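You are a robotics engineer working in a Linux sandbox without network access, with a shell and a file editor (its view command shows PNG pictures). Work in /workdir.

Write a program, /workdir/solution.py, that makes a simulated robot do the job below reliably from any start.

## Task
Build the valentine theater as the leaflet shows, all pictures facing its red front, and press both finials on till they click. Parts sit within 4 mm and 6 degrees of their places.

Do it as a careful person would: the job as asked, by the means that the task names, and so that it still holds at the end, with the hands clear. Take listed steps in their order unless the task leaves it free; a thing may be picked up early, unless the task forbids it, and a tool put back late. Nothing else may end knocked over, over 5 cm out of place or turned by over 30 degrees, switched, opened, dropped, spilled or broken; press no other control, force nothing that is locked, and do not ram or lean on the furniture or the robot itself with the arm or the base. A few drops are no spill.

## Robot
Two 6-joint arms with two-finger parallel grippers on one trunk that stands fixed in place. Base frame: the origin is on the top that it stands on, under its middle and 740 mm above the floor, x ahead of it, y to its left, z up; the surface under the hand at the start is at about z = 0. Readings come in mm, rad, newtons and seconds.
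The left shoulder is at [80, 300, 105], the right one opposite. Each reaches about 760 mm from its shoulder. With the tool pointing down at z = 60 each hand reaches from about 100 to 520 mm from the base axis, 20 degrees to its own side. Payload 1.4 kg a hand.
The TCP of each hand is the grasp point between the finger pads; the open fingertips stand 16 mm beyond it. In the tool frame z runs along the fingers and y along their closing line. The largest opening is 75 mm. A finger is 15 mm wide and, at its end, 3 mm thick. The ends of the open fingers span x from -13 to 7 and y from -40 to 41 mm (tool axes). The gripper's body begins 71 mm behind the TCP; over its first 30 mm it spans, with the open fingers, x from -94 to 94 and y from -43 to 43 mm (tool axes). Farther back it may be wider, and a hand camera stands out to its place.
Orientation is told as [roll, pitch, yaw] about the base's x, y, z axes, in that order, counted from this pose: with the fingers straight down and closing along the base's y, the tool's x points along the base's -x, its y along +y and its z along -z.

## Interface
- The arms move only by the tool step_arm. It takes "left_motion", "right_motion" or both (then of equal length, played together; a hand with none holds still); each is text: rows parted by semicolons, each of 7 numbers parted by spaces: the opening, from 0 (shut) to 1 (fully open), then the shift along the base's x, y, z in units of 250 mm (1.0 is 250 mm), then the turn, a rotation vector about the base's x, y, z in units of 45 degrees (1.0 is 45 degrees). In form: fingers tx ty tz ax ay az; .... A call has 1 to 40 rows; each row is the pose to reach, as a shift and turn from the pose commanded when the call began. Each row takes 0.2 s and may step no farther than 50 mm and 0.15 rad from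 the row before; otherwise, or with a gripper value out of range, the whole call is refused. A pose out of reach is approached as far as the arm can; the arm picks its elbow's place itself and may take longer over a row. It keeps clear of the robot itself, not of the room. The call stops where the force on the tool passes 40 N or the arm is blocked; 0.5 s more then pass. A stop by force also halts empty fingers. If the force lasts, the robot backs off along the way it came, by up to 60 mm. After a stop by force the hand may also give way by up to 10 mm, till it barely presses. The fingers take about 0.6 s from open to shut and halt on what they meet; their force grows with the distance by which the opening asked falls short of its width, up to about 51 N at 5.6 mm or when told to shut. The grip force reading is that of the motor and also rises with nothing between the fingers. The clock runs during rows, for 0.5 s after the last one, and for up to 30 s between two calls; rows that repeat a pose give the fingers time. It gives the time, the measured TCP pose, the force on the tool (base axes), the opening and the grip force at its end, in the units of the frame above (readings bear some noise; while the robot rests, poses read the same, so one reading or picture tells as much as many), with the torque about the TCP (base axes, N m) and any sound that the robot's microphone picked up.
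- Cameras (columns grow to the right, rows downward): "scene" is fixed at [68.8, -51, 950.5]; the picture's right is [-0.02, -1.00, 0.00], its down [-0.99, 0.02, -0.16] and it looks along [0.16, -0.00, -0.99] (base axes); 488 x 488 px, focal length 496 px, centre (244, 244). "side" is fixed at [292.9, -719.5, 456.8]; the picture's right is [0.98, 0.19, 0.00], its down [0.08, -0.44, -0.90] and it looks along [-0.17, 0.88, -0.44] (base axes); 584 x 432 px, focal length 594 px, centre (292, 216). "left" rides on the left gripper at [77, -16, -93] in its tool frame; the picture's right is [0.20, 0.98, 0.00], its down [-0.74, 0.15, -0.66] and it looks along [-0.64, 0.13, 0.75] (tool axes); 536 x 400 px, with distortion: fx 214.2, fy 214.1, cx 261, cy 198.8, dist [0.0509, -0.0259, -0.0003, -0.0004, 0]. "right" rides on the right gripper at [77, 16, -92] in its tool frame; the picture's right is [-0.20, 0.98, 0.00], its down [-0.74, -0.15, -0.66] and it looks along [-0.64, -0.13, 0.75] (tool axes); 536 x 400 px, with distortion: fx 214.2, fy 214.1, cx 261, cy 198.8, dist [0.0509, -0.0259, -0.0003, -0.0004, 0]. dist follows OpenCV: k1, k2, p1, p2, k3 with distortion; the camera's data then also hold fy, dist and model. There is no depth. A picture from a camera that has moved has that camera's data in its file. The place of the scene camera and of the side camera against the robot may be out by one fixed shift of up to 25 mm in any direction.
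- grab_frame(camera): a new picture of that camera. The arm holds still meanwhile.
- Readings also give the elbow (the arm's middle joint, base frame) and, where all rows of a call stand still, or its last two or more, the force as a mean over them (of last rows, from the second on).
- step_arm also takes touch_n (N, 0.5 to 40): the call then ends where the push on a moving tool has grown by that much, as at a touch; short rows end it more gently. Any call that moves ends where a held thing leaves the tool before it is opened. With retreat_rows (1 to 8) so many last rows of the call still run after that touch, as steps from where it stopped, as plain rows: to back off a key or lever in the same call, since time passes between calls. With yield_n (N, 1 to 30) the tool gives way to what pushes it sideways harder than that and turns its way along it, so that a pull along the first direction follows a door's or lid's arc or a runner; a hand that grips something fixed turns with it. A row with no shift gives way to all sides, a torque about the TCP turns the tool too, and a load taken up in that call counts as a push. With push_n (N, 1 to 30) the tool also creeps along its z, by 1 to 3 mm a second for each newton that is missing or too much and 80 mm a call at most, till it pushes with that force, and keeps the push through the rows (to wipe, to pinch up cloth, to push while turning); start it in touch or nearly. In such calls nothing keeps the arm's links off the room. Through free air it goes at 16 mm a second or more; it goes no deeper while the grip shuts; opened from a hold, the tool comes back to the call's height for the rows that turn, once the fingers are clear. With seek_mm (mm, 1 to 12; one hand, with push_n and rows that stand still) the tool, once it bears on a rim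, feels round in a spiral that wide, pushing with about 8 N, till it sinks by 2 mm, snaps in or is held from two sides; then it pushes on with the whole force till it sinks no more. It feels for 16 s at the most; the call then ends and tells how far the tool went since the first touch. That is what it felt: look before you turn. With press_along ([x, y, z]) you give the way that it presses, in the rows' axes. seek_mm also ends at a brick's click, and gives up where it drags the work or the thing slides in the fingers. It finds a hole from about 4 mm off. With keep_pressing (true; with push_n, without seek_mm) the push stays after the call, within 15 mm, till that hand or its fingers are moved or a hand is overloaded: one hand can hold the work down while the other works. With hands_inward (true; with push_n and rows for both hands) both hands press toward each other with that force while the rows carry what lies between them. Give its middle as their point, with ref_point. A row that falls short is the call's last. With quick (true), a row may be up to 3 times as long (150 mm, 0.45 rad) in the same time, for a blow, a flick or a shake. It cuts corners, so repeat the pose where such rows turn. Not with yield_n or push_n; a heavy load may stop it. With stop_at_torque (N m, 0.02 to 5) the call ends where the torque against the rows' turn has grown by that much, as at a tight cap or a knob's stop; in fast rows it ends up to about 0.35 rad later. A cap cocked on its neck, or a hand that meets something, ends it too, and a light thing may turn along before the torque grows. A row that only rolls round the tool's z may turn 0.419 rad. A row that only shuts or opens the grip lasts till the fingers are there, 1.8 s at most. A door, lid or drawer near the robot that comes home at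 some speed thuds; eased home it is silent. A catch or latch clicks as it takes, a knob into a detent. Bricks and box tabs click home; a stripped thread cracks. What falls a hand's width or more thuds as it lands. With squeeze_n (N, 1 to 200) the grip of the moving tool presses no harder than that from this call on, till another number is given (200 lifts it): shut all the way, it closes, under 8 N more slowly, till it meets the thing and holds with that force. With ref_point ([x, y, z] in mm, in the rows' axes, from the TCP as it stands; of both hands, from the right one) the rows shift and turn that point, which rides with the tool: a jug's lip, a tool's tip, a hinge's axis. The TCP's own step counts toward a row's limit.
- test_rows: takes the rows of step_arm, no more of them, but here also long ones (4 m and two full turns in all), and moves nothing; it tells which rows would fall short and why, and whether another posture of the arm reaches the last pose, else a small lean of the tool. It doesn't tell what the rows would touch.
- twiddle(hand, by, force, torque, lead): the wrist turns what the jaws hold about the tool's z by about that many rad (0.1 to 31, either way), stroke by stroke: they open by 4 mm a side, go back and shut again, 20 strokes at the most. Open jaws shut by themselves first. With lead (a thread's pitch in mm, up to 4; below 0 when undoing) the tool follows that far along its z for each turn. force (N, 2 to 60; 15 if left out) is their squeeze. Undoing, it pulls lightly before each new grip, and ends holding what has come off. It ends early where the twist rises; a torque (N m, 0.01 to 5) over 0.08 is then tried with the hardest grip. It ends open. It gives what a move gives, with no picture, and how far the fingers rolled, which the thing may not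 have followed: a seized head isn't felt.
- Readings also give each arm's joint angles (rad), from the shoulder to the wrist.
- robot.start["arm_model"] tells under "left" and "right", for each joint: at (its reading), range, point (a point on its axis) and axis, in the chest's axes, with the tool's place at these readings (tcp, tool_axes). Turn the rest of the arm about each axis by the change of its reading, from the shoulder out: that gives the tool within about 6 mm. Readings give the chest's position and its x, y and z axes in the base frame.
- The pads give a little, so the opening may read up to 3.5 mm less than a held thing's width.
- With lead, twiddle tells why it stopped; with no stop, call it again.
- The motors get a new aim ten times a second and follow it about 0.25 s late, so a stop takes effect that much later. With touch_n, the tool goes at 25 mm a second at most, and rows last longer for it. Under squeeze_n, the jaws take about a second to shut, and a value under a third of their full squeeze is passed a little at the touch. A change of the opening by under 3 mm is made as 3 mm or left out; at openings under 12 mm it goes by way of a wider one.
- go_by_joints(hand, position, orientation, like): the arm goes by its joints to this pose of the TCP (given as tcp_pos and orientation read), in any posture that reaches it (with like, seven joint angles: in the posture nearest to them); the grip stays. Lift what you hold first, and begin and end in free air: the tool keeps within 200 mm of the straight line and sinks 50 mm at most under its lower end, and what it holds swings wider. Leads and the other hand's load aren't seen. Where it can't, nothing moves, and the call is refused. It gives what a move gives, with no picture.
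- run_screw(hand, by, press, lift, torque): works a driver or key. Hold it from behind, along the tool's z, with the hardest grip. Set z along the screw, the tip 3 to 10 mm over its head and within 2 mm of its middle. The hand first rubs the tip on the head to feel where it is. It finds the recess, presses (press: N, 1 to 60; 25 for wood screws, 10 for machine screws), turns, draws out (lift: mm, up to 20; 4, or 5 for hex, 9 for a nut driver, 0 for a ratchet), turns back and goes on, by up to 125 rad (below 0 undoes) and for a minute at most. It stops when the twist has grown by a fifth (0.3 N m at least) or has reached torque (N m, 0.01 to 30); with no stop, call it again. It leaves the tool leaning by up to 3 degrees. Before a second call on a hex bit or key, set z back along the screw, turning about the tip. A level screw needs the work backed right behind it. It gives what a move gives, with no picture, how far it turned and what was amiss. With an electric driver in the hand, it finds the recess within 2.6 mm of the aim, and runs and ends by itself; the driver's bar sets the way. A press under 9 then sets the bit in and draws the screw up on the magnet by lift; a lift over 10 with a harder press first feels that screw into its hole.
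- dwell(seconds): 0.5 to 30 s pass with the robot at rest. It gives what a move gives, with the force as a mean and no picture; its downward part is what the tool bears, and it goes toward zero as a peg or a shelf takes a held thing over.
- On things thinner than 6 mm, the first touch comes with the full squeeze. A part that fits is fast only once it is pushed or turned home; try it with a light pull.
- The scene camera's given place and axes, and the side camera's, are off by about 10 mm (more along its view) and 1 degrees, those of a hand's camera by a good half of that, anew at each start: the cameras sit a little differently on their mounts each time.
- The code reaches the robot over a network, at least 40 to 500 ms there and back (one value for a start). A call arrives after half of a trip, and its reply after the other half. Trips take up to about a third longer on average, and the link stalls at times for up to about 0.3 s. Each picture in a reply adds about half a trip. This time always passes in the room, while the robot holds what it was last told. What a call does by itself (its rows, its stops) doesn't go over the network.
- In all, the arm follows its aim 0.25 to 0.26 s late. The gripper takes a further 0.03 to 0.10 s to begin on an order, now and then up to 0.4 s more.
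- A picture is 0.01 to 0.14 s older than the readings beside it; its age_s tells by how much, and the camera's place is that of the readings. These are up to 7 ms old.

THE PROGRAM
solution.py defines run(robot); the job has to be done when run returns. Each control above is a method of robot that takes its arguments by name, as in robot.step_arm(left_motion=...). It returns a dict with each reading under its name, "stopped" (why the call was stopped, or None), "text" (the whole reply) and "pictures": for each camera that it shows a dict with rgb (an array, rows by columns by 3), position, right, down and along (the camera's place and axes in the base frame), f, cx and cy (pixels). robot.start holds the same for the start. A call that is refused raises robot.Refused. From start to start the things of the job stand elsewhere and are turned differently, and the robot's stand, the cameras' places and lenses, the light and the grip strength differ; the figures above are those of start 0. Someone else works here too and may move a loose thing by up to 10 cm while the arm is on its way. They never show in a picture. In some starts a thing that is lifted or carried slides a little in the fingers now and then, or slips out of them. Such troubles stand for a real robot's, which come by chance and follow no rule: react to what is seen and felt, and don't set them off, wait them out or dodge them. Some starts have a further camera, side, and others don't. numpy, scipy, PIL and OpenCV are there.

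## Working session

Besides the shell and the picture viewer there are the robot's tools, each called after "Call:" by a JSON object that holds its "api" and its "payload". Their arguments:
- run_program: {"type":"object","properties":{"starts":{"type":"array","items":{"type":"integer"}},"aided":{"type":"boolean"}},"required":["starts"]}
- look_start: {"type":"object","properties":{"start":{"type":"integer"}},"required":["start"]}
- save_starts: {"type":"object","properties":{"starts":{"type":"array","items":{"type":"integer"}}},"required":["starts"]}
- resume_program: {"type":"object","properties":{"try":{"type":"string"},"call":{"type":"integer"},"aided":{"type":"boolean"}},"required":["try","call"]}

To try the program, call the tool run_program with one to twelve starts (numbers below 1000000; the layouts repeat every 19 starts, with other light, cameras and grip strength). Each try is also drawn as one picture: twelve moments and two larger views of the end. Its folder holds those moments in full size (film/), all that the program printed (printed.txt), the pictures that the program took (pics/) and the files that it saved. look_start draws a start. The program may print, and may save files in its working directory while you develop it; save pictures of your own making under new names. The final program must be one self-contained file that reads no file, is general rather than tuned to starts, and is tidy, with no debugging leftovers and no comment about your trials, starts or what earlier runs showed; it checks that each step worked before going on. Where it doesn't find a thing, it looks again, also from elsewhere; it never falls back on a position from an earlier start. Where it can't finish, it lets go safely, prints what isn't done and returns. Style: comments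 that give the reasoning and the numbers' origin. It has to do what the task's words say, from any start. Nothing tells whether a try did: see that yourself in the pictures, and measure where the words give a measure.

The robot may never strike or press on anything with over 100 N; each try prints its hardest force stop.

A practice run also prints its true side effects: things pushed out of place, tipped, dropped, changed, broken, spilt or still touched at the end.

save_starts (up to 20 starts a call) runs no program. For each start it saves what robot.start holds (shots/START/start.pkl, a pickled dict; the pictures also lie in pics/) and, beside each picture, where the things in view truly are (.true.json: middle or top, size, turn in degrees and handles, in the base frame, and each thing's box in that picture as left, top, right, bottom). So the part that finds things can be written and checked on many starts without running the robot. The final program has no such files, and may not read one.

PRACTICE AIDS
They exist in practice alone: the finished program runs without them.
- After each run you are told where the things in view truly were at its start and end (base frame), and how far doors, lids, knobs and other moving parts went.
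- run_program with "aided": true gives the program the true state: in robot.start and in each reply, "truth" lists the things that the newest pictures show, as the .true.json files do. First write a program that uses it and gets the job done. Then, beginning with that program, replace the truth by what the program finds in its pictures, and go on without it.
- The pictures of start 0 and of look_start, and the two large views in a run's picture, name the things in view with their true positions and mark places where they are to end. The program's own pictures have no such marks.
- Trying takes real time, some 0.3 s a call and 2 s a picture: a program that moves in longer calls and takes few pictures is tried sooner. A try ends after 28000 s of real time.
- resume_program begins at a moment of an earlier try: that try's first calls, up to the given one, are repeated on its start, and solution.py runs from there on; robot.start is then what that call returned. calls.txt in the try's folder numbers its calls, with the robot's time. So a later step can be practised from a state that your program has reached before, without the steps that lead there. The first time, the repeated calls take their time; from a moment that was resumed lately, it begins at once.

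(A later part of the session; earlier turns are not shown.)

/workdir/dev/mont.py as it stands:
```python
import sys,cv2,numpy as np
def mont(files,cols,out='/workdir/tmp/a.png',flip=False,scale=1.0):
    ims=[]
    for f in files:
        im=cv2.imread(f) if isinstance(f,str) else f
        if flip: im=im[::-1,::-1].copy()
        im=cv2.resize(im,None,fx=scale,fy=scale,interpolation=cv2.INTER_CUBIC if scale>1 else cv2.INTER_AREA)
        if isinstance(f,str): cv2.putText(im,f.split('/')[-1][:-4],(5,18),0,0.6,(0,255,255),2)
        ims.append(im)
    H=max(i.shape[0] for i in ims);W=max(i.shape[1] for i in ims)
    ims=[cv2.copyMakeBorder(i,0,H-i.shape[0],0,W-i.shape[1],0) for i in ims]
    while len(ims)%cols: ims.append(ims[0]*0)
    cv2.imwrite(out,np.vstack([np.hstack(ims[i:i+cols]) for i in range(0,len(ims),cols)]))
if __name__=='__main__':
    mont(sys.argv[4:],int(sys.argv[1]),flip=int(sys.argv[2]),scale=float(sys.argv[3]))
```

View /workdir/tmp/a.png

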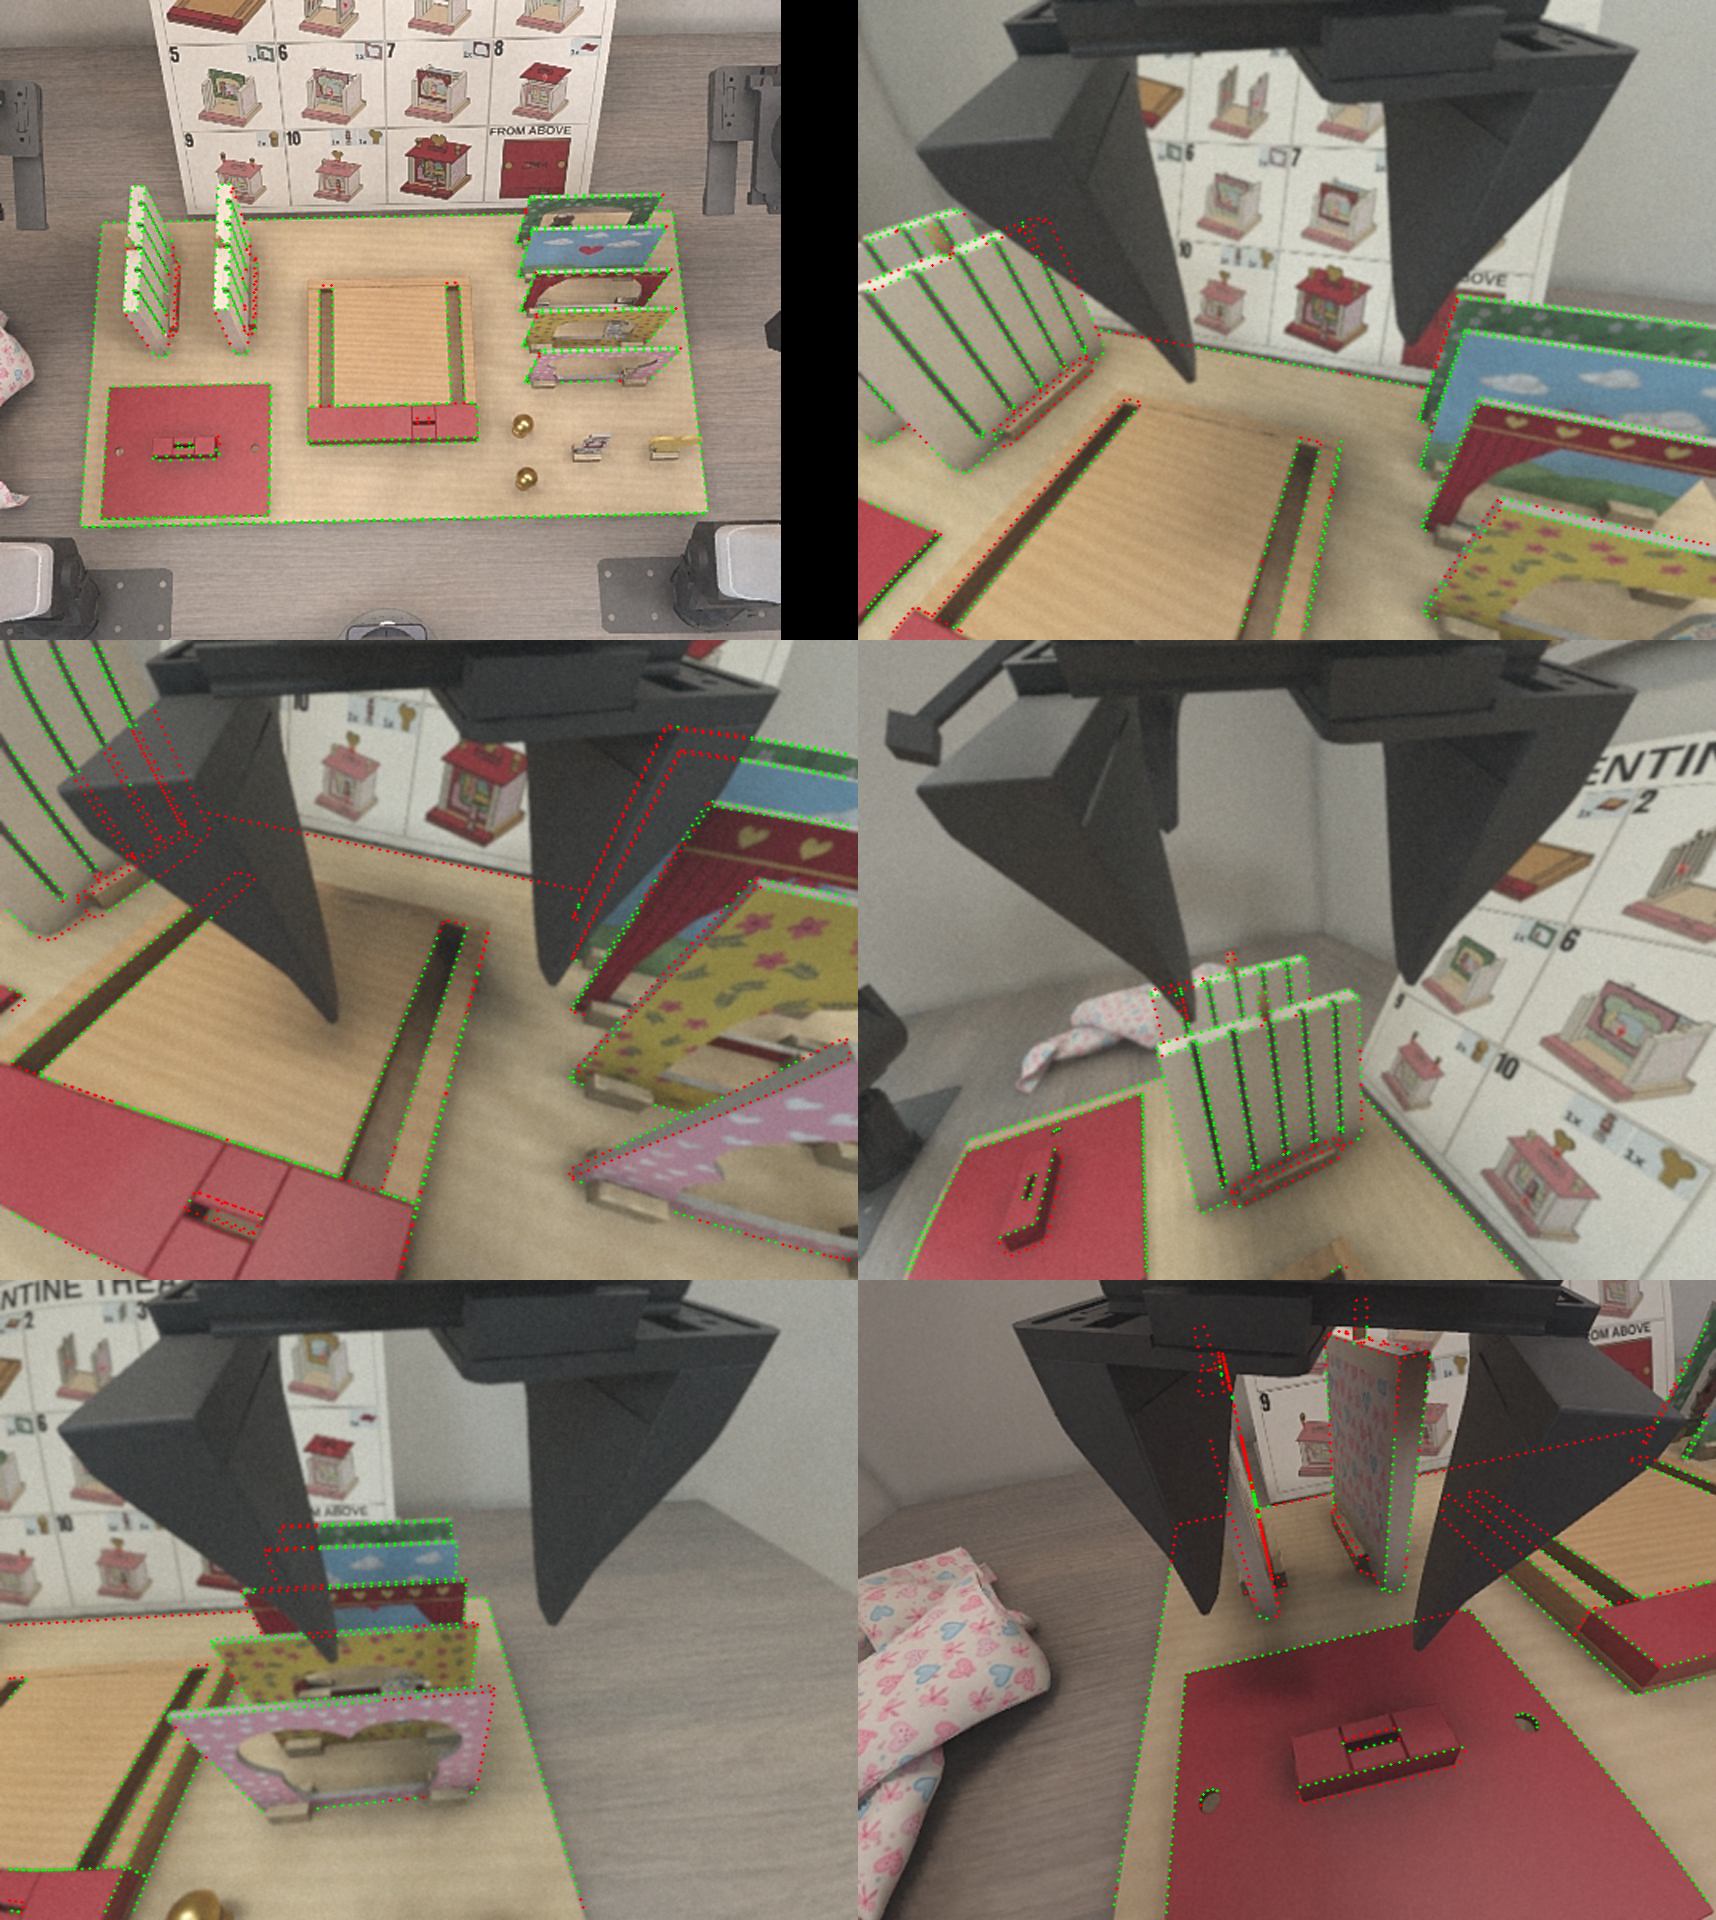

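```bash
cd /workdir/dev && cat > kin.py <<'EOF'
import math, time, pickle
import numpy as np, cv2
from scipy.spatial.transform import Rotation as Rot

def rot(v):
    return cv2.Rodrigues(np.asarray(v, float))[0]
def rotvec(R):
    return Rot.from_matrix(R).as_rotvec()
def pose(R=None, p=(0, 0, 0)):
    T = np.eye(4)
    if R is not None: T[:3, :3] = R
    T[:3, 3] = p
    return T
def inv(T):
    return pose(T[:3, :3].T, -T[:3, :3].T @ T[:3, 3])
def apply(T, P):
    return np.asarray(P, float) @ T[:3, :3].T + T[:3, 3]
def rx(d): return rot([math.radians(d), 0, 0])
def ry(d): return rot([0, math.radians(d), 0])
def rz(d): return rot([0, 0, math.radians(d)])
def nudge(T, d): return pose(rot(d[3:]) @ T[:3, :3], T[:3, 3] + d[:3])
def gap(A, B): return np.r_[A[:3, 3] - B[:3, 3], rotvec(A[:3, :3] @ B[:3, :3].T)]
DOWN = np.diag([-1.0, 1.0, -1.0])
def from_rpy(o): return Rot.from_euler('xyz', o).as_matrix() @ DOWN
def to_rpy(R): return Rot.from_matrix(R @ DOWN).as_euler('xyz')

UPPER, FORE, CROOK, WRIST, TOOL = 264.0, 252.24, 0.2402, 73.9, np.array([43.9, 0.0, 166.5])
LIMITS = np.array([[-2.5, 2.5], [-1.5, 2.05], [0.45, 3.05], [-1.535, 1.535], [-1.535, 1.535], [-2.059, 2.059]])
def spin(axis, a):
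    R = np.zeros(a.shape + (3, 3))
    i, j = (axis + 1) % 3, (axis + 2) % 3
    R[..., axis, axis] = 1
    R[..., i, i] = R[..., j, j] = np.cos(a)
    R[..., j, i] = np.sin(a)
    R[..., i, j] = -np.sin(a)
    return R
class Chain:
    def __init__(self, start, hand):
        self.hand = hand
        self.side = 1 if hand == 'left' else -1
        self.base = np.array([60.0, 300.0 * self.side, 105.0])
    def joints(self, reading):
        q = np.array(reading[self.hand + '_joint angles'], float)[[0, 1, 3, 4, 5, 6]] - [0, 0, 0, 0, math.pi / 2, 0]
        return q * [-self.side, 1, 1, 1, -self.side, -self.side]
    def links(self, q):
        q = np.asarray(q, float)
        Z = spin(2, q[..., 0])
        a2, a3, a4 = q[..., 1], q[..., 1] + q[..., 2] - CROOK, q[..., 1] + q[..., 2] + q[..., 3]
        R4 = Z @ spin(1, a4)
        shoulder = self.base + 20 * Z[..., 0]
        elbow = shoulder + UPPER * (Z @ spin(1, a2))[..., 2]
        wrist = elbow + FORE * (Z @ spin(1, a3))[..., 2]
        centre = wrist + WRIST * R4[..., 2]
        R = R4 @ spin(0, q[..., 4]) @ spin(2, q[..., 5])
        return shoulder, elbow, wrist, centre, R4, R, centre + R @ TOOL
    def fk(self, q):
        *_, R, p = self.links(q)
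        return pose(R, p)
    def ik(self, T):
        R = T[:3, :3]
        c = T[:3, 3] - R @ TOOL - self.base
        q1 = math.atan2(c[1], c[0])
        Rl = spin(2, np.array(-q1)) @ R
        a4 = math.atan2(Rl[0, 2], Rl[2, 2]) % (2 * math.pi)
        if a4 > 1.5 * math.pi: a4 -= 2 * math.pi
        q5 = math.asin(np.clip(-Rl[1, 2], -1, 1))
        q6 = math.atan2(Rl[1, 0], Rl[1, 1])
        r, h = math.hypot(c[0], c[1]) - 20 - WRIST * math.sin(a4), c[2] - WRIST * math.cos(a4)
        k = (r * r + h * h - UPPER ** 2 - FORE ** 2) / (2 * UPPER * FORE)
        bend = math.acos(np.clip(k, -1, 1))
        q2 = math.atan2(r, h) - math.atan2(FORE * math.sin(bend), UPPER + FORE * math.cos(bend))
        return np.array([q1, q2, bend + CROOK, a4 - q2 - bend - CROOK, q5, q6])
    def margin(self, q):
        return np.minimum(q - LIMITS[:, 0], LIMITS[:, 1] - q).min(-1)
EOF
python3 -c "
from kin import *
np.set_printoptions(precision=2,suppress=True,linewidth=150)
L=pickle.load(open('../runs/003_start16/log.pkl','rb'))
for h in ('left','right'):
    c=Chain(None,h); E=[]
    for n,k,r in L:
        if h+'_tcp_pos' in r:
            q=c.joints(r); T=pose(from_rpy(r[h+'_orientation']),r[h+'_tcp_pos'])
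            E.append(np.r_[gap(c.fk(q),T)*[1,1,1,57,57,57],np.abs(c.ik(c.fk(q))-q).max()])
    E=np.array(E); print(E.mean(0),E.std(0),np.abs(E).max(0))
for s in (0,2,5,9):
    d=pickle.load(open(f'../shots/{s}/start.pkl','rb'))
    for h in ('left','right'):
        p=d['pictures'][h]; T=pose(from_rpy(d[h+'_orientation']),d[h+'_tcp_pos'])
        print(s,h,d[h+'_tcp_pos'],d['chest position'],apply(inv(T),p['position']),T[:3,:3].T@p['along'],p['f'],p['cx'],p['cy'],p['rgb'].shape,p['dist'])
import glob
for s in range(19):
    d=pickle.load(open(f'../shots/{s}/start.pkl','rb'))
    o=[]
    for h in ('left','right','scene'):
        g=cv2.cvtColor(d['pictures'][h]['rgb'],cv2.COLOR_RGB2GRAY).astype(np.float32)
        a=cv2.GaussianBlur(g,(0,0),0.6);b=cv2.GaussianBlur(g,(0,0),2)
        ga=np.hypot(*np.gradient(a));gb=np.hypot(*np.gradient(b))
        o.append('%s sharp %.2f noise %.1f mean %d f %d'%(h,np.percentile(ga,99.5)/np.percentile(gb,99.5),np.median(np.abs(g-cv2.medianBlur(g,5)))*1.48,g.mean(),d['pictures'][h]['f']))
    print(s,' | '.join(o),d['left_tcp_pos'],d['right_tcp_pos'])
"

```

```text
[ 0.14  0.24 -0.12 -0.01  0.02 -0.03  0.  ] [0.09 0.24 0.18 0.03 0.05 0.04 0.  ] [0.35 0.56 0.47 0.07 0.09 0.15 0.  ]
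[ 0.02  0.07 -0.13  0.01  0.02 -0.02  0.  ] [0.19 0.2  0.23 0.05 0.07 0.07 0.  ] [0.37 0.39 0.62 0.14 0.16 0.13 0.  ]
0 left [398.9, 298.2, 126.4] [0.1, 0.0, 105.0] [ 77.37 -15.85 -93.3 ] [-0.64  0.13  0.75] 214.2 261.0 198.8 (400, 536, 3) [ 0.05 -0.03 -0.   -0.    0.  ]
0 right [397.9, -297.7, 130.8] [0.1, 0.0, 105.0] [ 76.73  16.02 -91.95] [-0.64 -0.13  0.75] 214.2 261.0 198.8 (400, 536, 3) [ 0.05 -0.03 -0.   -0.    0.  ]
2 left [399.6, 297.9, 112.9] [-0.0, 0.0, 105.1] [ 78.08 -16.12 -93.39] [-0.64  0.13  0.75] 214.2 261.0 198.8 (400, 536, 3) [ 0.05 -0.03 -0.   -0.    0.  ]
2 right [306.6, -298.4, 130.8] [-0.0, 0.0, 105.1] [ 77.03  15.52 -92.75] [-0.64 -0.13  0.76] 214.2 261.0 198.8 (400, 536, 3) [ 0.05 -0.03 -0.   -0.    0.  ]
5 left [396.8, 297.7, 132.1] [0.1, -0.2, 105.0] [ 76.61 -15.53 -93.85] [-0.64  0.13  0.75] 214.2 261.0 198.8 (400, 536, 3) [ 0.05 -0.03 -0.   -0.    0.  ]
5 right [397.8, -298.1, 130.9] [0.1, -0.2, 105.0] [ 78.35  16.54 -92.95] [-0.64 -0.13  0.75] 214.2 261.0 198.8 (400, 536, 3) [ 0.05 -0.03 -0.   -0.    0.  ]
9 left [398.6, 298.1, 124.4] [-0.1, 0.1, 104.8] [ 77.75 -16.93 -93.4 ] [-0.64  0.13  0.75] 214.2 261.0 198.8 (400, 536, 3) [ 0.05 -0.03 -0.   -0.    0.  ]
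9 right [398.9, -298.2, 131.0] [-0.1, 0.1, 104.8] [ 77.09  16.26 -92.87] [-0.64 -0.13  0.75] 214.2 261.0 198.8 (400, 536, 3) [ 0.05 -0.03 -0.   -0.    0.  ]
0 left sharp 1.89 noise 1.5 mean 106 f 214 | right sharp 1.76 noise 1.5 mean 93 f 214 | scene sharp 2.34 noise 3.0 mean 127 f 495 [398.9, 298.2, 126.4] [397.9, -297.7, 130.8]
1 left sharp 2.02 noise 1.5 mean 100 f 214 | right sharp 2.16 noise 1.5 mean 107 f 214 | scene sharp 3.13 noise 4.4 mean 132 f 514 [397.9, 297.6, 137.6] [398.4, -298.1, 130.9]
2 left sharp 1.86 noise 1.5 mean 112 f 214 | right sharp 2.04 noise 1.5 mean 102 f 214 | scene sharp 2.63 noise 3.0 mean 130 f 536 [399.6, 297.9, 112.9] [306.6, -298.4, 130.8]
3 left sharp 2.06 noise 1.5 mean 104 f 214 | right sharp 1.99 noise 1.5 mean 135 f 214 | scene sharp 2.44 noise 3.0 mean 119 f 574 [398.5, 297.7, 131.3] [306.4, -298.0, 130.6]
4 left sharp 1.88 noise 1.5 mean 130 f 214 | right sharp 1.80 noise 1.5 mean 122 f 214 | scene sharp 2.62 noise 3.0 mean 130 f 527 [398.7, 298.0, 131.4] [398.4, -297.8, 130.8]
5 left sharp 1.99 noise 1.5 mean 112 f 214 | right sharp 1.79 noise 1.5 mean 120 f 214 | scene sharp 2.41 noise 3.0 mean 132 f 549 [396.8, 297.7, 132.1] [397.8, -298.1, 130.9]
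6 left sharp 2.01 noise 1.5 mean 97 f 214 | right sharp 1.77 noise 1.5 mean 106 f 214 | scene sharp 2.83 noise 1.5 mean 109 f 442 [397.9, 297.5, 137.1] [398.3, -297.9, 130.8]
7 left sharp 1.88 noise 1.5 mean 108 f 214 | right sharp 2.05 noise 1.5 mean 119 f 214 | scene sharp 2.57 noise 3.0 mean 120 f 570 [397.2, 297.6, 132.3] [398.5, -298.7, 130.8]
8 left sharp 1.95 noise 1.5 mean 111 f 214 | right sharp 2.24 noise 1.5 mean 120 f 214 | scene sharp 2.71 noise 3.0 mean 128 f 670 [398.9, 298.1, 130.8] [379.8, -408.0, 130.7]
9 left sharp 2.03 noise 1.5 mean 97 f 214 | right sharp 2.02 noise 1.5 mean 138 f 214 | scene sharp 2.28 noise 1.5 mean 126 f 586 [398.6, 298.1, 124.4] [398.9, -298.2, 131.0]
10 left sharp 1.84 noise 3.0 mean 117 f 214 | right sharp 1.73 noise 1.5 mean 122 f 214 | scene sharp 2.99 noise 3.0 mean 132 f 482 [397.7, 297.9, 131.4] [398.0, -297.7, 130.8]
11 left sharp 2.06 noise 1.5 mean 118 f 214 | right sharp 1.99 noise 1.5 mean 110 f 214 | scene sharp 3.18 noise 3.0 mean 137 f 519 [398.4, 297.8, 134.5] [398.7, -297.6, 130.8]
12 left sharp 2.21 noise 1.5 mean 104 f 214 | right sharp 2.04 noise 1.5 mean 106 f 214 | scene sharp 2.58 noise 3.0 mean 125 f 574 [398.2, 297.8, 133.1] [399.2, -298.4, 130.7]
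13 left sharp 2.05 noise 1.5 mean 87 f 214 | right sharp 1.98 noise 1.5 mean 93 f 214 | scene sharp 3.20 noise 3.0 mean 132 f 503 [397.7, 297.8, 134.9] [397.1, -298.0, 131.6]
14 left sharp 1.79 noise 1.5 mean 123 f 214 | right sharp 1.87 noise 1.5 mean 113 f 214 | scene sharp 2.63 noise 3.0 mean 143 f 543 [398.6, 298.0, 132.8] [397.2, -297.3, 131.4]
15 left sharp 1.89 noise 1.5 mean 103 f 214 | right sharp 2.00 noise 1.5 mean 121 f 214 | scene sharp 2.76 noise 3.0 mean 128 f 557 [399.4, 297.8, 119.4] [399.3, -297.6, 130.5]
16 left sharp 2.22 noise 1.5 mean 105 f 214 | right sharp 1.81 noise 1.5 mean 130 f 214 | scene sharp 2.52 noise 3.0 mean 147 f 605 [397.6, 297.8, 131.4] [398.6, -297.8, 130.7]
17 left sharp 1.96 noise 1.5 mean 102 f 214 | right sharp 2.00 noise 1.5 mean 103 f 214 | scene sharp 3.04 noise 3.0 mean 126 f 501 [396.8, 297.8, 132.1] [398.6, -298.2, 130.8]
18 left sharp 1.84 noise 3.0 mean 107 f 214 | right sharp 2.13 noise 1.5 mean 107 f 214 | scene sharp 2.99 noise 3.0 mean 121 f 549 [398.7, 297.5, 132.1] [397.2, -297.8, 131.5]
```

```bash
cd /workdir/dev && cat > exp2.py <<'EOF'
class Rec:
    def __init__(s, robot): s.r = robot; s.log = [('start', {}, robot.start)]; s.last = robot.start
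    def __call__(s, name, **kw):
        r = getattr(s.r, name)(**kw)
        s.log.append((name, kw, r))
        if 'left_tcp_pos' in r: s.last = r
        for k in r:
            if 'reach' in k or 'sound' in k or (k == 'stopped' and r[k]): print(len(s.log) - 1, k, r[k])
        return r
    def save(s): pickle.dump(s.log, open('log.pkl', 'wb'))
def read(r, h): return pose(from_rpy(r[h + '_orientation']), r[h + '_tcp_pos'])
HS = np.array([[0, y, 5, 14] for y in (-40, 40)] + [[-12, y, -25, 28] for y in (-45, 45)] + [[-25, y, -55, 35] for y in (-48, 48)] +
              [[x, y, -88, 30] for x in (-70, -35, 0) for y in (-35, 0, 35)] + [[-44, 0, z, 42] for z in (-120, -160)] +
              [[80, 0, -95, 36], [40, 0, -115, 25], [0, 0, -130, 25]], float)
def spheres(c, Q):
    sh, el, wr, ce, R4, R, p = c.links(Q)
    P = [p[:, None] + np.einsum('nij,kj->nki', R, HS[:, :3])]
    P += [(el + (wr - el) * t)[:, None] for t in (0, .25, .5, .75, 1)] + [(wr + (ce - wr) * .5)[:, None], (ce - 40 * R4[..., 0])[:, None]]
    return np.concatenate(P, 1), np.r_[HS[:, 3], [50] * 5, 48, 45]
def run(robot):
    np.set_printoptions(precision=2, suppress=True, linewidth=150)
    R = Rec(robot); rng = np.random.default_rng(1)
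    tr = {t['name']: t for t in robot.start['truth']}
    TB = pose(rz(tr['theater board']['yaw'] + 90), tr['theater board']['centre'][:2] + [0])
    boxes = [(TB @ pose(None, c), np.array(h)) for c, h in [((0, 0, -5), (900, 900, 32)), ((72, 190, 73), (62, 48, 73)), ((50, -195, 57), (82, 62, 57)),
             ((-100, -200, 40), (40, 90, 42)), ((0, 437, 0), (160, 100, 60)), ((450, 0, 0), (50, 900, 900)), ((-345, 0, 0), (50, 60, 900))]]
    boxes.append((TB @ pose(ry(-54.2), (168, 0, 0)) @ pose(None, (162, 0, -40)), np.array([165, 215, 40])))
    ch = {h: Chain(None, h) for h in ('left', 'right')}
    cmd = {h: read(robot.start, h) for h in ch}
    def clear(h, Q):
        P, r = spheres(ch[h], np.atleast_2d(Q)); best = 1e9
        for T, hs in boxes:
            best = min(best, (np.linalg.norm(np.maximum(np.abs(apply(inv(T), P)) - hs, 0), axis=-1) - r).min())
        o = 'left' if h == 'right' else 'right'
        P2, r2 = spheres(ch[o], ch[o].ik(cmd[o])[None])
        return min(best, (np.linalg.norm(P[:, :, None] - P2[0], axis=-1) - r[:, None] - r2).min() - 15)
    def path(h, q0, q1):
        n = 40
        Ts = [ch[h].fk(q0 + (q1 - q0) * t) for t in np.linspace(0, 1, n + 1)]
        L = sum(max(np.linalg.norm(gap(a, b)[:3]) / 30, np.linalg.norm(gap(a, b)[3:]) / 0.1) for a, b in zip(Ts, Ts[1:]))
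        n = int(L) + 1
        return q0 + (q1 - q0) * np.linspace(0, 1, n + 1)[1:, None]
    def play(h, Q, g=1):
        for i in range(0, len(Q), 40):
            Ts = [ch[h].fk(q) for q in Q[i:i + 40]]
            r = R('step_arm', **{h + '_motion': '; '.join(' '.join('%.5f' % v for v in [g, *(gap(T, cmd[h]) / ([250] * 3 + [math.pi / 4] * 3))]) for T in Ts)})
            cmd[h] = Ts[-1]
            if r['stopped'] or any('reach' in k for k in r): cmd[h] = read(r, h)
        return r
    def mv(h, T, g=1): return play(h, path(h, ch[h].ik(cmd[h]), ch[h].ik(T)), g)
    def grip(h, g): R('step_arm', **{h + '_motion': '; '.join(['%f 0 0 0 0 0 0' % g] * 4)})
    try:
        for h, s in (('right', -1), ('left', 1)):
            mv(h, pose(ry(-20) @ DOWN, cmd[h][:3, 3] + [0, 0, 70]))
            mv(h, pose(ry(-45) @ DOWN, [370, 330 * s, 300]))
            mv(h, pose(rz(35 * s) @ ry(-15) @ DOWN, [370, 560 * s, 170]))
            for g in (1, 0.66, 0.33, 0, 1):
                grip(h, g); R('grab_frame', camera=h)
            mv(h, pose(ry(-45) @ DOWN, [300, 330 * s, 300]))
        for roll in (0, 90, -90):
            mv('right', pose(rz(45) @ ry(-90) @ DOWN @ rz(roll), [380, 20, 330])); R('grab_frame', camera='scene')
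        mv('right', pose(ry(-45) @ DOWN, [300, -330, 300]))
        for h, s in (('right', -1), ('left', 1)):
            o = 0
            while o < 32:
                aim = apply(TB, [rng.uniform(-90, 70), rng.uniform(-170, 220) if o % 2 else rng.uniform(-60, 60), 30])
                Rt = rz(rng.uniform(-20, 110) * -s) @ ry(-rng.uniform(-15, 50)) @ rx(rng.normal() * 8) @ DOWN
                along = Rt @ [-0.2, 0, 0.98]
                T = pose(Rt, aim - along * rng.uniform(150, 300) - Rt @ [77, 0, -93])
                q = ch[h].ik(T)
                if ch[h].margin(q) < 0.05: continue
                Q = path(h, ch[h].ik(cmd[h]), q)
                if clear(h, q) < 18 or clear(h, Q) < 14: continue
                play(h, Q, 0.1 if o % 3 == 0 else 1); R('grab_frame', camera=h); o += 1
            for k in range(200):
                q = ch[h].ik(pose(ry(-45) @ DOWN, [300, 330 * s, 300])); via = q + rng.normal(size=6) * 0.3 * (k > 0)
                Q = np.r_[path(h, ch[h].ik(cmd[h]), via), path(h, via, q)]
                if ch[h].margin(via) > 0.05 and clear(h, Q) > 14: play(h, Q); break
            R('grab_frame', camera='scene')
    finally:
        R.save()
EOF
cat kin.py exp2.py > ../solution.py
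```

```text
(no output)
```

Call:
{"api": "run_program", "payload": {"starts": [12,13,3], "aided": true}}

```text
start 12: the program ran to its end; ended at 243 s after 167 calls; force stops 0; side effects: none; picture: runs/004_start12/film.png
truly, at the start (base frame, mm): grooved side wall middle [417.0, 190.0, 76.0], turned -90.0 degrees; grooved side wall middle [417.0, 270.0, 76.0], turned -90.0 degrees; red scenery card middle [393.0, -155.0, 60.0], turned -90.0 degrees; pink scenery card middle [317.0, -155.0, 60.0], turned -90.0 degrees; green scenery card middle [469.0, -155.0, 60.0], turned -90.0 degrees; yellow scenery card middle [355.0, -155.0, 60.0], turned -90.0 degrees; blue scenery card middle [434.0, -155.0, 60.0], turned -90.0 degrees; theater roof middle [257.0, 240.0, 17.0], turned -90.0 degrees; gold heart crest middle [245.0, -222.0, 35.0], turned -90.0 degrees; cat actor figure middle [245.0, -148.0, 43.0], turned -90.0 degrees; gold finial middle [270.0, -85.0, 23.0], turned -90.0 degrees; gold finial middle [218.0, -85.0, 23.0], turned -90.0 degrees; tea towel middle [343.0, 477.0, 22.0], its own corners [[479.0, 491.0, 1.0], [359.0, 539.0, 1.0], [216.0, 393.0, 1.0], [323.0, 530.0, 30.0]], 20% lying open; theater stage middle [343.0, 40.0, 16.0], turned -90.0 degrees; theater board middle [345.0, 40.0, 10.0], turned -90.0 degrees; theater leaflet middle [610.0, 40.0, 133.0], turned -90.0 degrees
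truly, at the end (base frame, mm): grooved side wall middle [417.0, 190.0, 76.0], turned -90.0 degrees; grooved side wall middle [417.0, 270.0, 76.0], turned -90.0 degrees; red scenery card middle [393.0, -155.0, 60.0], turned -90.0 degrees; pink scenery card middle [317.0, -155.0, 60.0], turned -90.0 degrees; green scenery card middle [469.0, -155.0, 60.0], turned -90.0 degrees; yellow scenery card middle [355.0, -155.0, 60.0], turned -90.0 degrees; blue scenery card middle [434.0, -155.0, 60.0], turned -90.0 degrees; theater roof middle [257.0, 240.0, 17.0], turned -90.0 degrees; gold heart crest middle [245.0, -222.0, 35.0], turned -90.0 degrees; cat actor figure middle [245.0, -148.0, 43.0], turned -90.0 degrees; gold finial middle [270.0, -85.0, 23.0], turned -90.0 degrees; gold finial middle [218.0, -85.0, 23.0], turned -90.0 degrees; tea towel middle [343.0, 477.0, 22.0], its own corners [[479.0, 491.0, 1.0], [359.0, 539.0, 1.0], [216.0, 393.0, 1.0], [323.0, 530.0, 30.0]], 20% lying open; theater stage middle [343.0, 40.0, 16.0], turned -90.0 degrees; theater board middle [345.0, 40.0, 10.0], turned -90.0 degrees

start 13: the program ran to its end; ended at 266 s after 167 calls; force stops 0; side effects: none; picture: runs/004_start13/film.png
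truly, at the start (base frame, mm): grooved side wall middle [367.0, 140.0, 76.0], turned -90.0 degrees; grooved side wall middle [367.0, 220.0, 76.0], turned -90.0 degrees; red scenery card middle [343.0, -205.0, 60.0], turned -90.0 degrees; pink scenery card middle [267.0, -205.0, 60.0], turned -90.0 degrees; green scenery card middle [419.0, -205.0, 60.0], turned -90.0 degrees; yellow scenery card middle [305.0, -205.0, 60.0], turned -90.0 degrees; blue scenery card middle [384.0, -205.0, 60.0], turned -90.0 degrees; theater roof middle [207.0, 190.0, 17.0], turned -90.0 degrees; gold heart crest middle [195.0, -272.0, 35.0], turned -90.0 degrees; cat actor figure middle [195.0, -198.0, 43.0], turned -90.0 degrees; gold finial middle [220.0, -135.0, 23.0], turned -90.0 degrees; gold finial middle [168.0, -135.0, 23.0], turned -90.0 degrees; tea towel middle [293.0, 427.0, 22.0], its own corners [[429.0, 441.0, 1.0], [309.0, 489.0, 1.0], [166.0, 343.0, 1.0], [273.0, 480.0, 30.0]], 20% lying open; theater stage middle [293.0, -10.0, 16.0], turned -90.0 degrees; theater board middle [295.0, -10.0, 10.0], turned -90.0 degrees; theater leaflet middle [560.0, -10.0, 133.0], turned -90.0 degrees
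truly, at the end (base frame, mm): grooved side wall middle [367.0, 140.0, 76.0], turned -90.0 degrees; grooved side wall middle [367.0, 220.0, 76.0], turned -90.0 degrees; red scenery card middle [343.0, -205.0, 60.0], turned -90.0 degrees; pink scenery card middle [267.0, -205.0, 60.0], turned -90.0 degrees; green scenery card middle [419.0, -205.0, 60.0], turned -90.0 degrees; yellow scenery card middle [305.0, -205.0, 60.0], turned -90.0 degrees; blue scenery card middle [384.0, -205.0, 60.0], turned -90.0 degrees; theater roof middle [207.0, 190.0, 17.0], turned -90.0 degrees; gold heart crest middle [195.0, -272.0, 35.0], turned -90.0 degrees; cat actor figure middle [195.0, -198.0, 43.0], turned -90.0 degrees; gold finial middle [220.0, -135.0, 23.0], turned -90.0 degrees; gold finial middle [168.0, -135.0, 23.0], turned -90.0 degrees; tea towel middle [293.0, 427.0, 22.0], its own corners [[429.0, 441.0, 1.0], [309.0, 489.0, 1.0], [166.0, 343.0, 1.0], [273.0, 480.0, 30.0]], 20% lying open; theater stage middle [293.0, -10.0, 16.0], turned -90.0 degrees; theater board middle [295.0, -10.0, 10.0], turned -90.0 degrees

start 3: the program ran to its end; ended at 259 s after 167 calls; force stops 0; side effects: none; picture: runs/004_start3/film.png
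truly, at the start (base frame, mm): grooved side wall middle [367.0, 190.0, 76.0], turned -90.0 degrees; grooved side wall middle [367.0, 270.0, 76.0], turned -90.0 degrees; red scenery card middle [343.0, -155.0, 60.0], turned -90.0 degrees; pink scenery card middle [267.0, -155.0, 60.0], turned -90.0 degrees; green scenery card middle [419.0, -155.0, 60.0], turned -90.0 degrees; yellow scenery card middle [305.0, -155.0, 60.0], turned -90.0 degrees; blue scenery card middle [384.0, -155.0, 60.0], turned -90.0 degrees; theater roof middle [207.0, 240.0, 17.0], turned -90.0 degrees; gold heart crest middle [195.0, -222.0, 35.0], turned -90.0 degrees; cat actor figure middle [195.0, -148.0, 43.0], turned -90.0 degrees; gold finial middle [220.0, -85.0, 23.0], turned -90.0 degrees; gold finial middle [168.0, -85.0, 23.0], turned -90.0 degrees; tea towel middle [293.0, 477.0, 22.0], its own corners [[429.0, 491.0, 1.0], [309.0, 539.0, 1.0], [166.0, 393.0, 1.0], [273.0, 530.0, 30.0]], 20% lying open; theater stage middle [293.0, 40.0, 16.0], turned -90.0 degrees; theater board middle [295.0, 40.0, 10.0], turned -90.0 degrees; theater leaflet middle [565.0, 29.0, 133.0], turned -91.0 degrees
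truly, at the end (base frame, mm): grooved side wall middle [367.0, 190.0, 76.0], turned -90.0 degrees; grooved side wall middle [367.0, 270.0, 76.0], turned -90.0 degrees; red scenery card middle [343.0, -155.0, 60.0], turned -90.0 degrees; pink scenery card middle [267.0, -155.0, 60.0], turned -90.0 degrees; green scenery card middle [419.0, -155.0, 60.0], turned -90.0 degrees; yellow scenery card middle [305.0, -155.0, 60.0], turned -90.0 degrees; blue scenery card middle [384.0, -155.0, 60.0], turned -90.0 degrees; theater roof middle [207.0, 240.0, 17.0], turned -90.0 degrees; gold heart crest middle [195.0, -222.0, 35.0], turned -90.0 degrees; cat actor figure middle [195.0, -148.0, 43.0], turned -90.0 degrees; gold finial middle [220.0, -85.0, 23.0], turned -90.0 degrees; gold finial middle [168.0, -85.0, 23.0], turned -90.0 degrees; tea towel middle [293.0, 477.0, 22.0], its own corners [[429.0, 491.0, 1.0], [309.0, 539.0, 1.0], [166.0, 393.0, 1.0], [273.0, 530.0, 30.0]], 20% lying open; theater stage middle [293.0, 40.0, 16.0], turned -90.0 degrees; theater board middle [295.0, 40.0, 10.0], turned -90.0 degrees
```

```bash
cd /workdir; cat runs/004_*/printed.txt | head; python3 -c "
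import cv2,sys,pickle
sys.path.insert(0,'dev')
from mont import mont
L=pickle.load(open('runs/004_start12/log.pkl','rb'))
P=[(i,c,p) for i,(n,k,r) in enumerate(L) if n=='grab_frame' for c,p in r['pictures'].items()]
print([(i,c) for i,c,p in P[:14]])
ims=[cv2.resize(P[k][2]['rgb'][::-1,::-1,::-1][:280],None,fx=1.7,fy=1.7,interpolation=cv2.INTER_CUBIC) for k in (0,3,5,8)]
import numpy as np
ims=[np.uint8(255*(i/255.)**0.7) for i in ims]
mont(ims,2)
ims=[cv2.resize(P[k][2]['rgb'][:300,100:460,::-1],None,fx=1.7,fy=1.7,interpolation=cv2.INTER_CUBIC) for k in (10,11,12)]
mont(ims,3,out='tmp/b.png')
"
```

```text
[(5, 'right'), (7, 'right'), (9, 'right'), (11, 'right'), (13, 'right'), (19, 'left'), (21, 'left'), (23, 'left'), (25, 'left'), (27, 'left'), (30, 'scene'), (32, 'scene'), (34, 'scene'), (37, 'right')]
```

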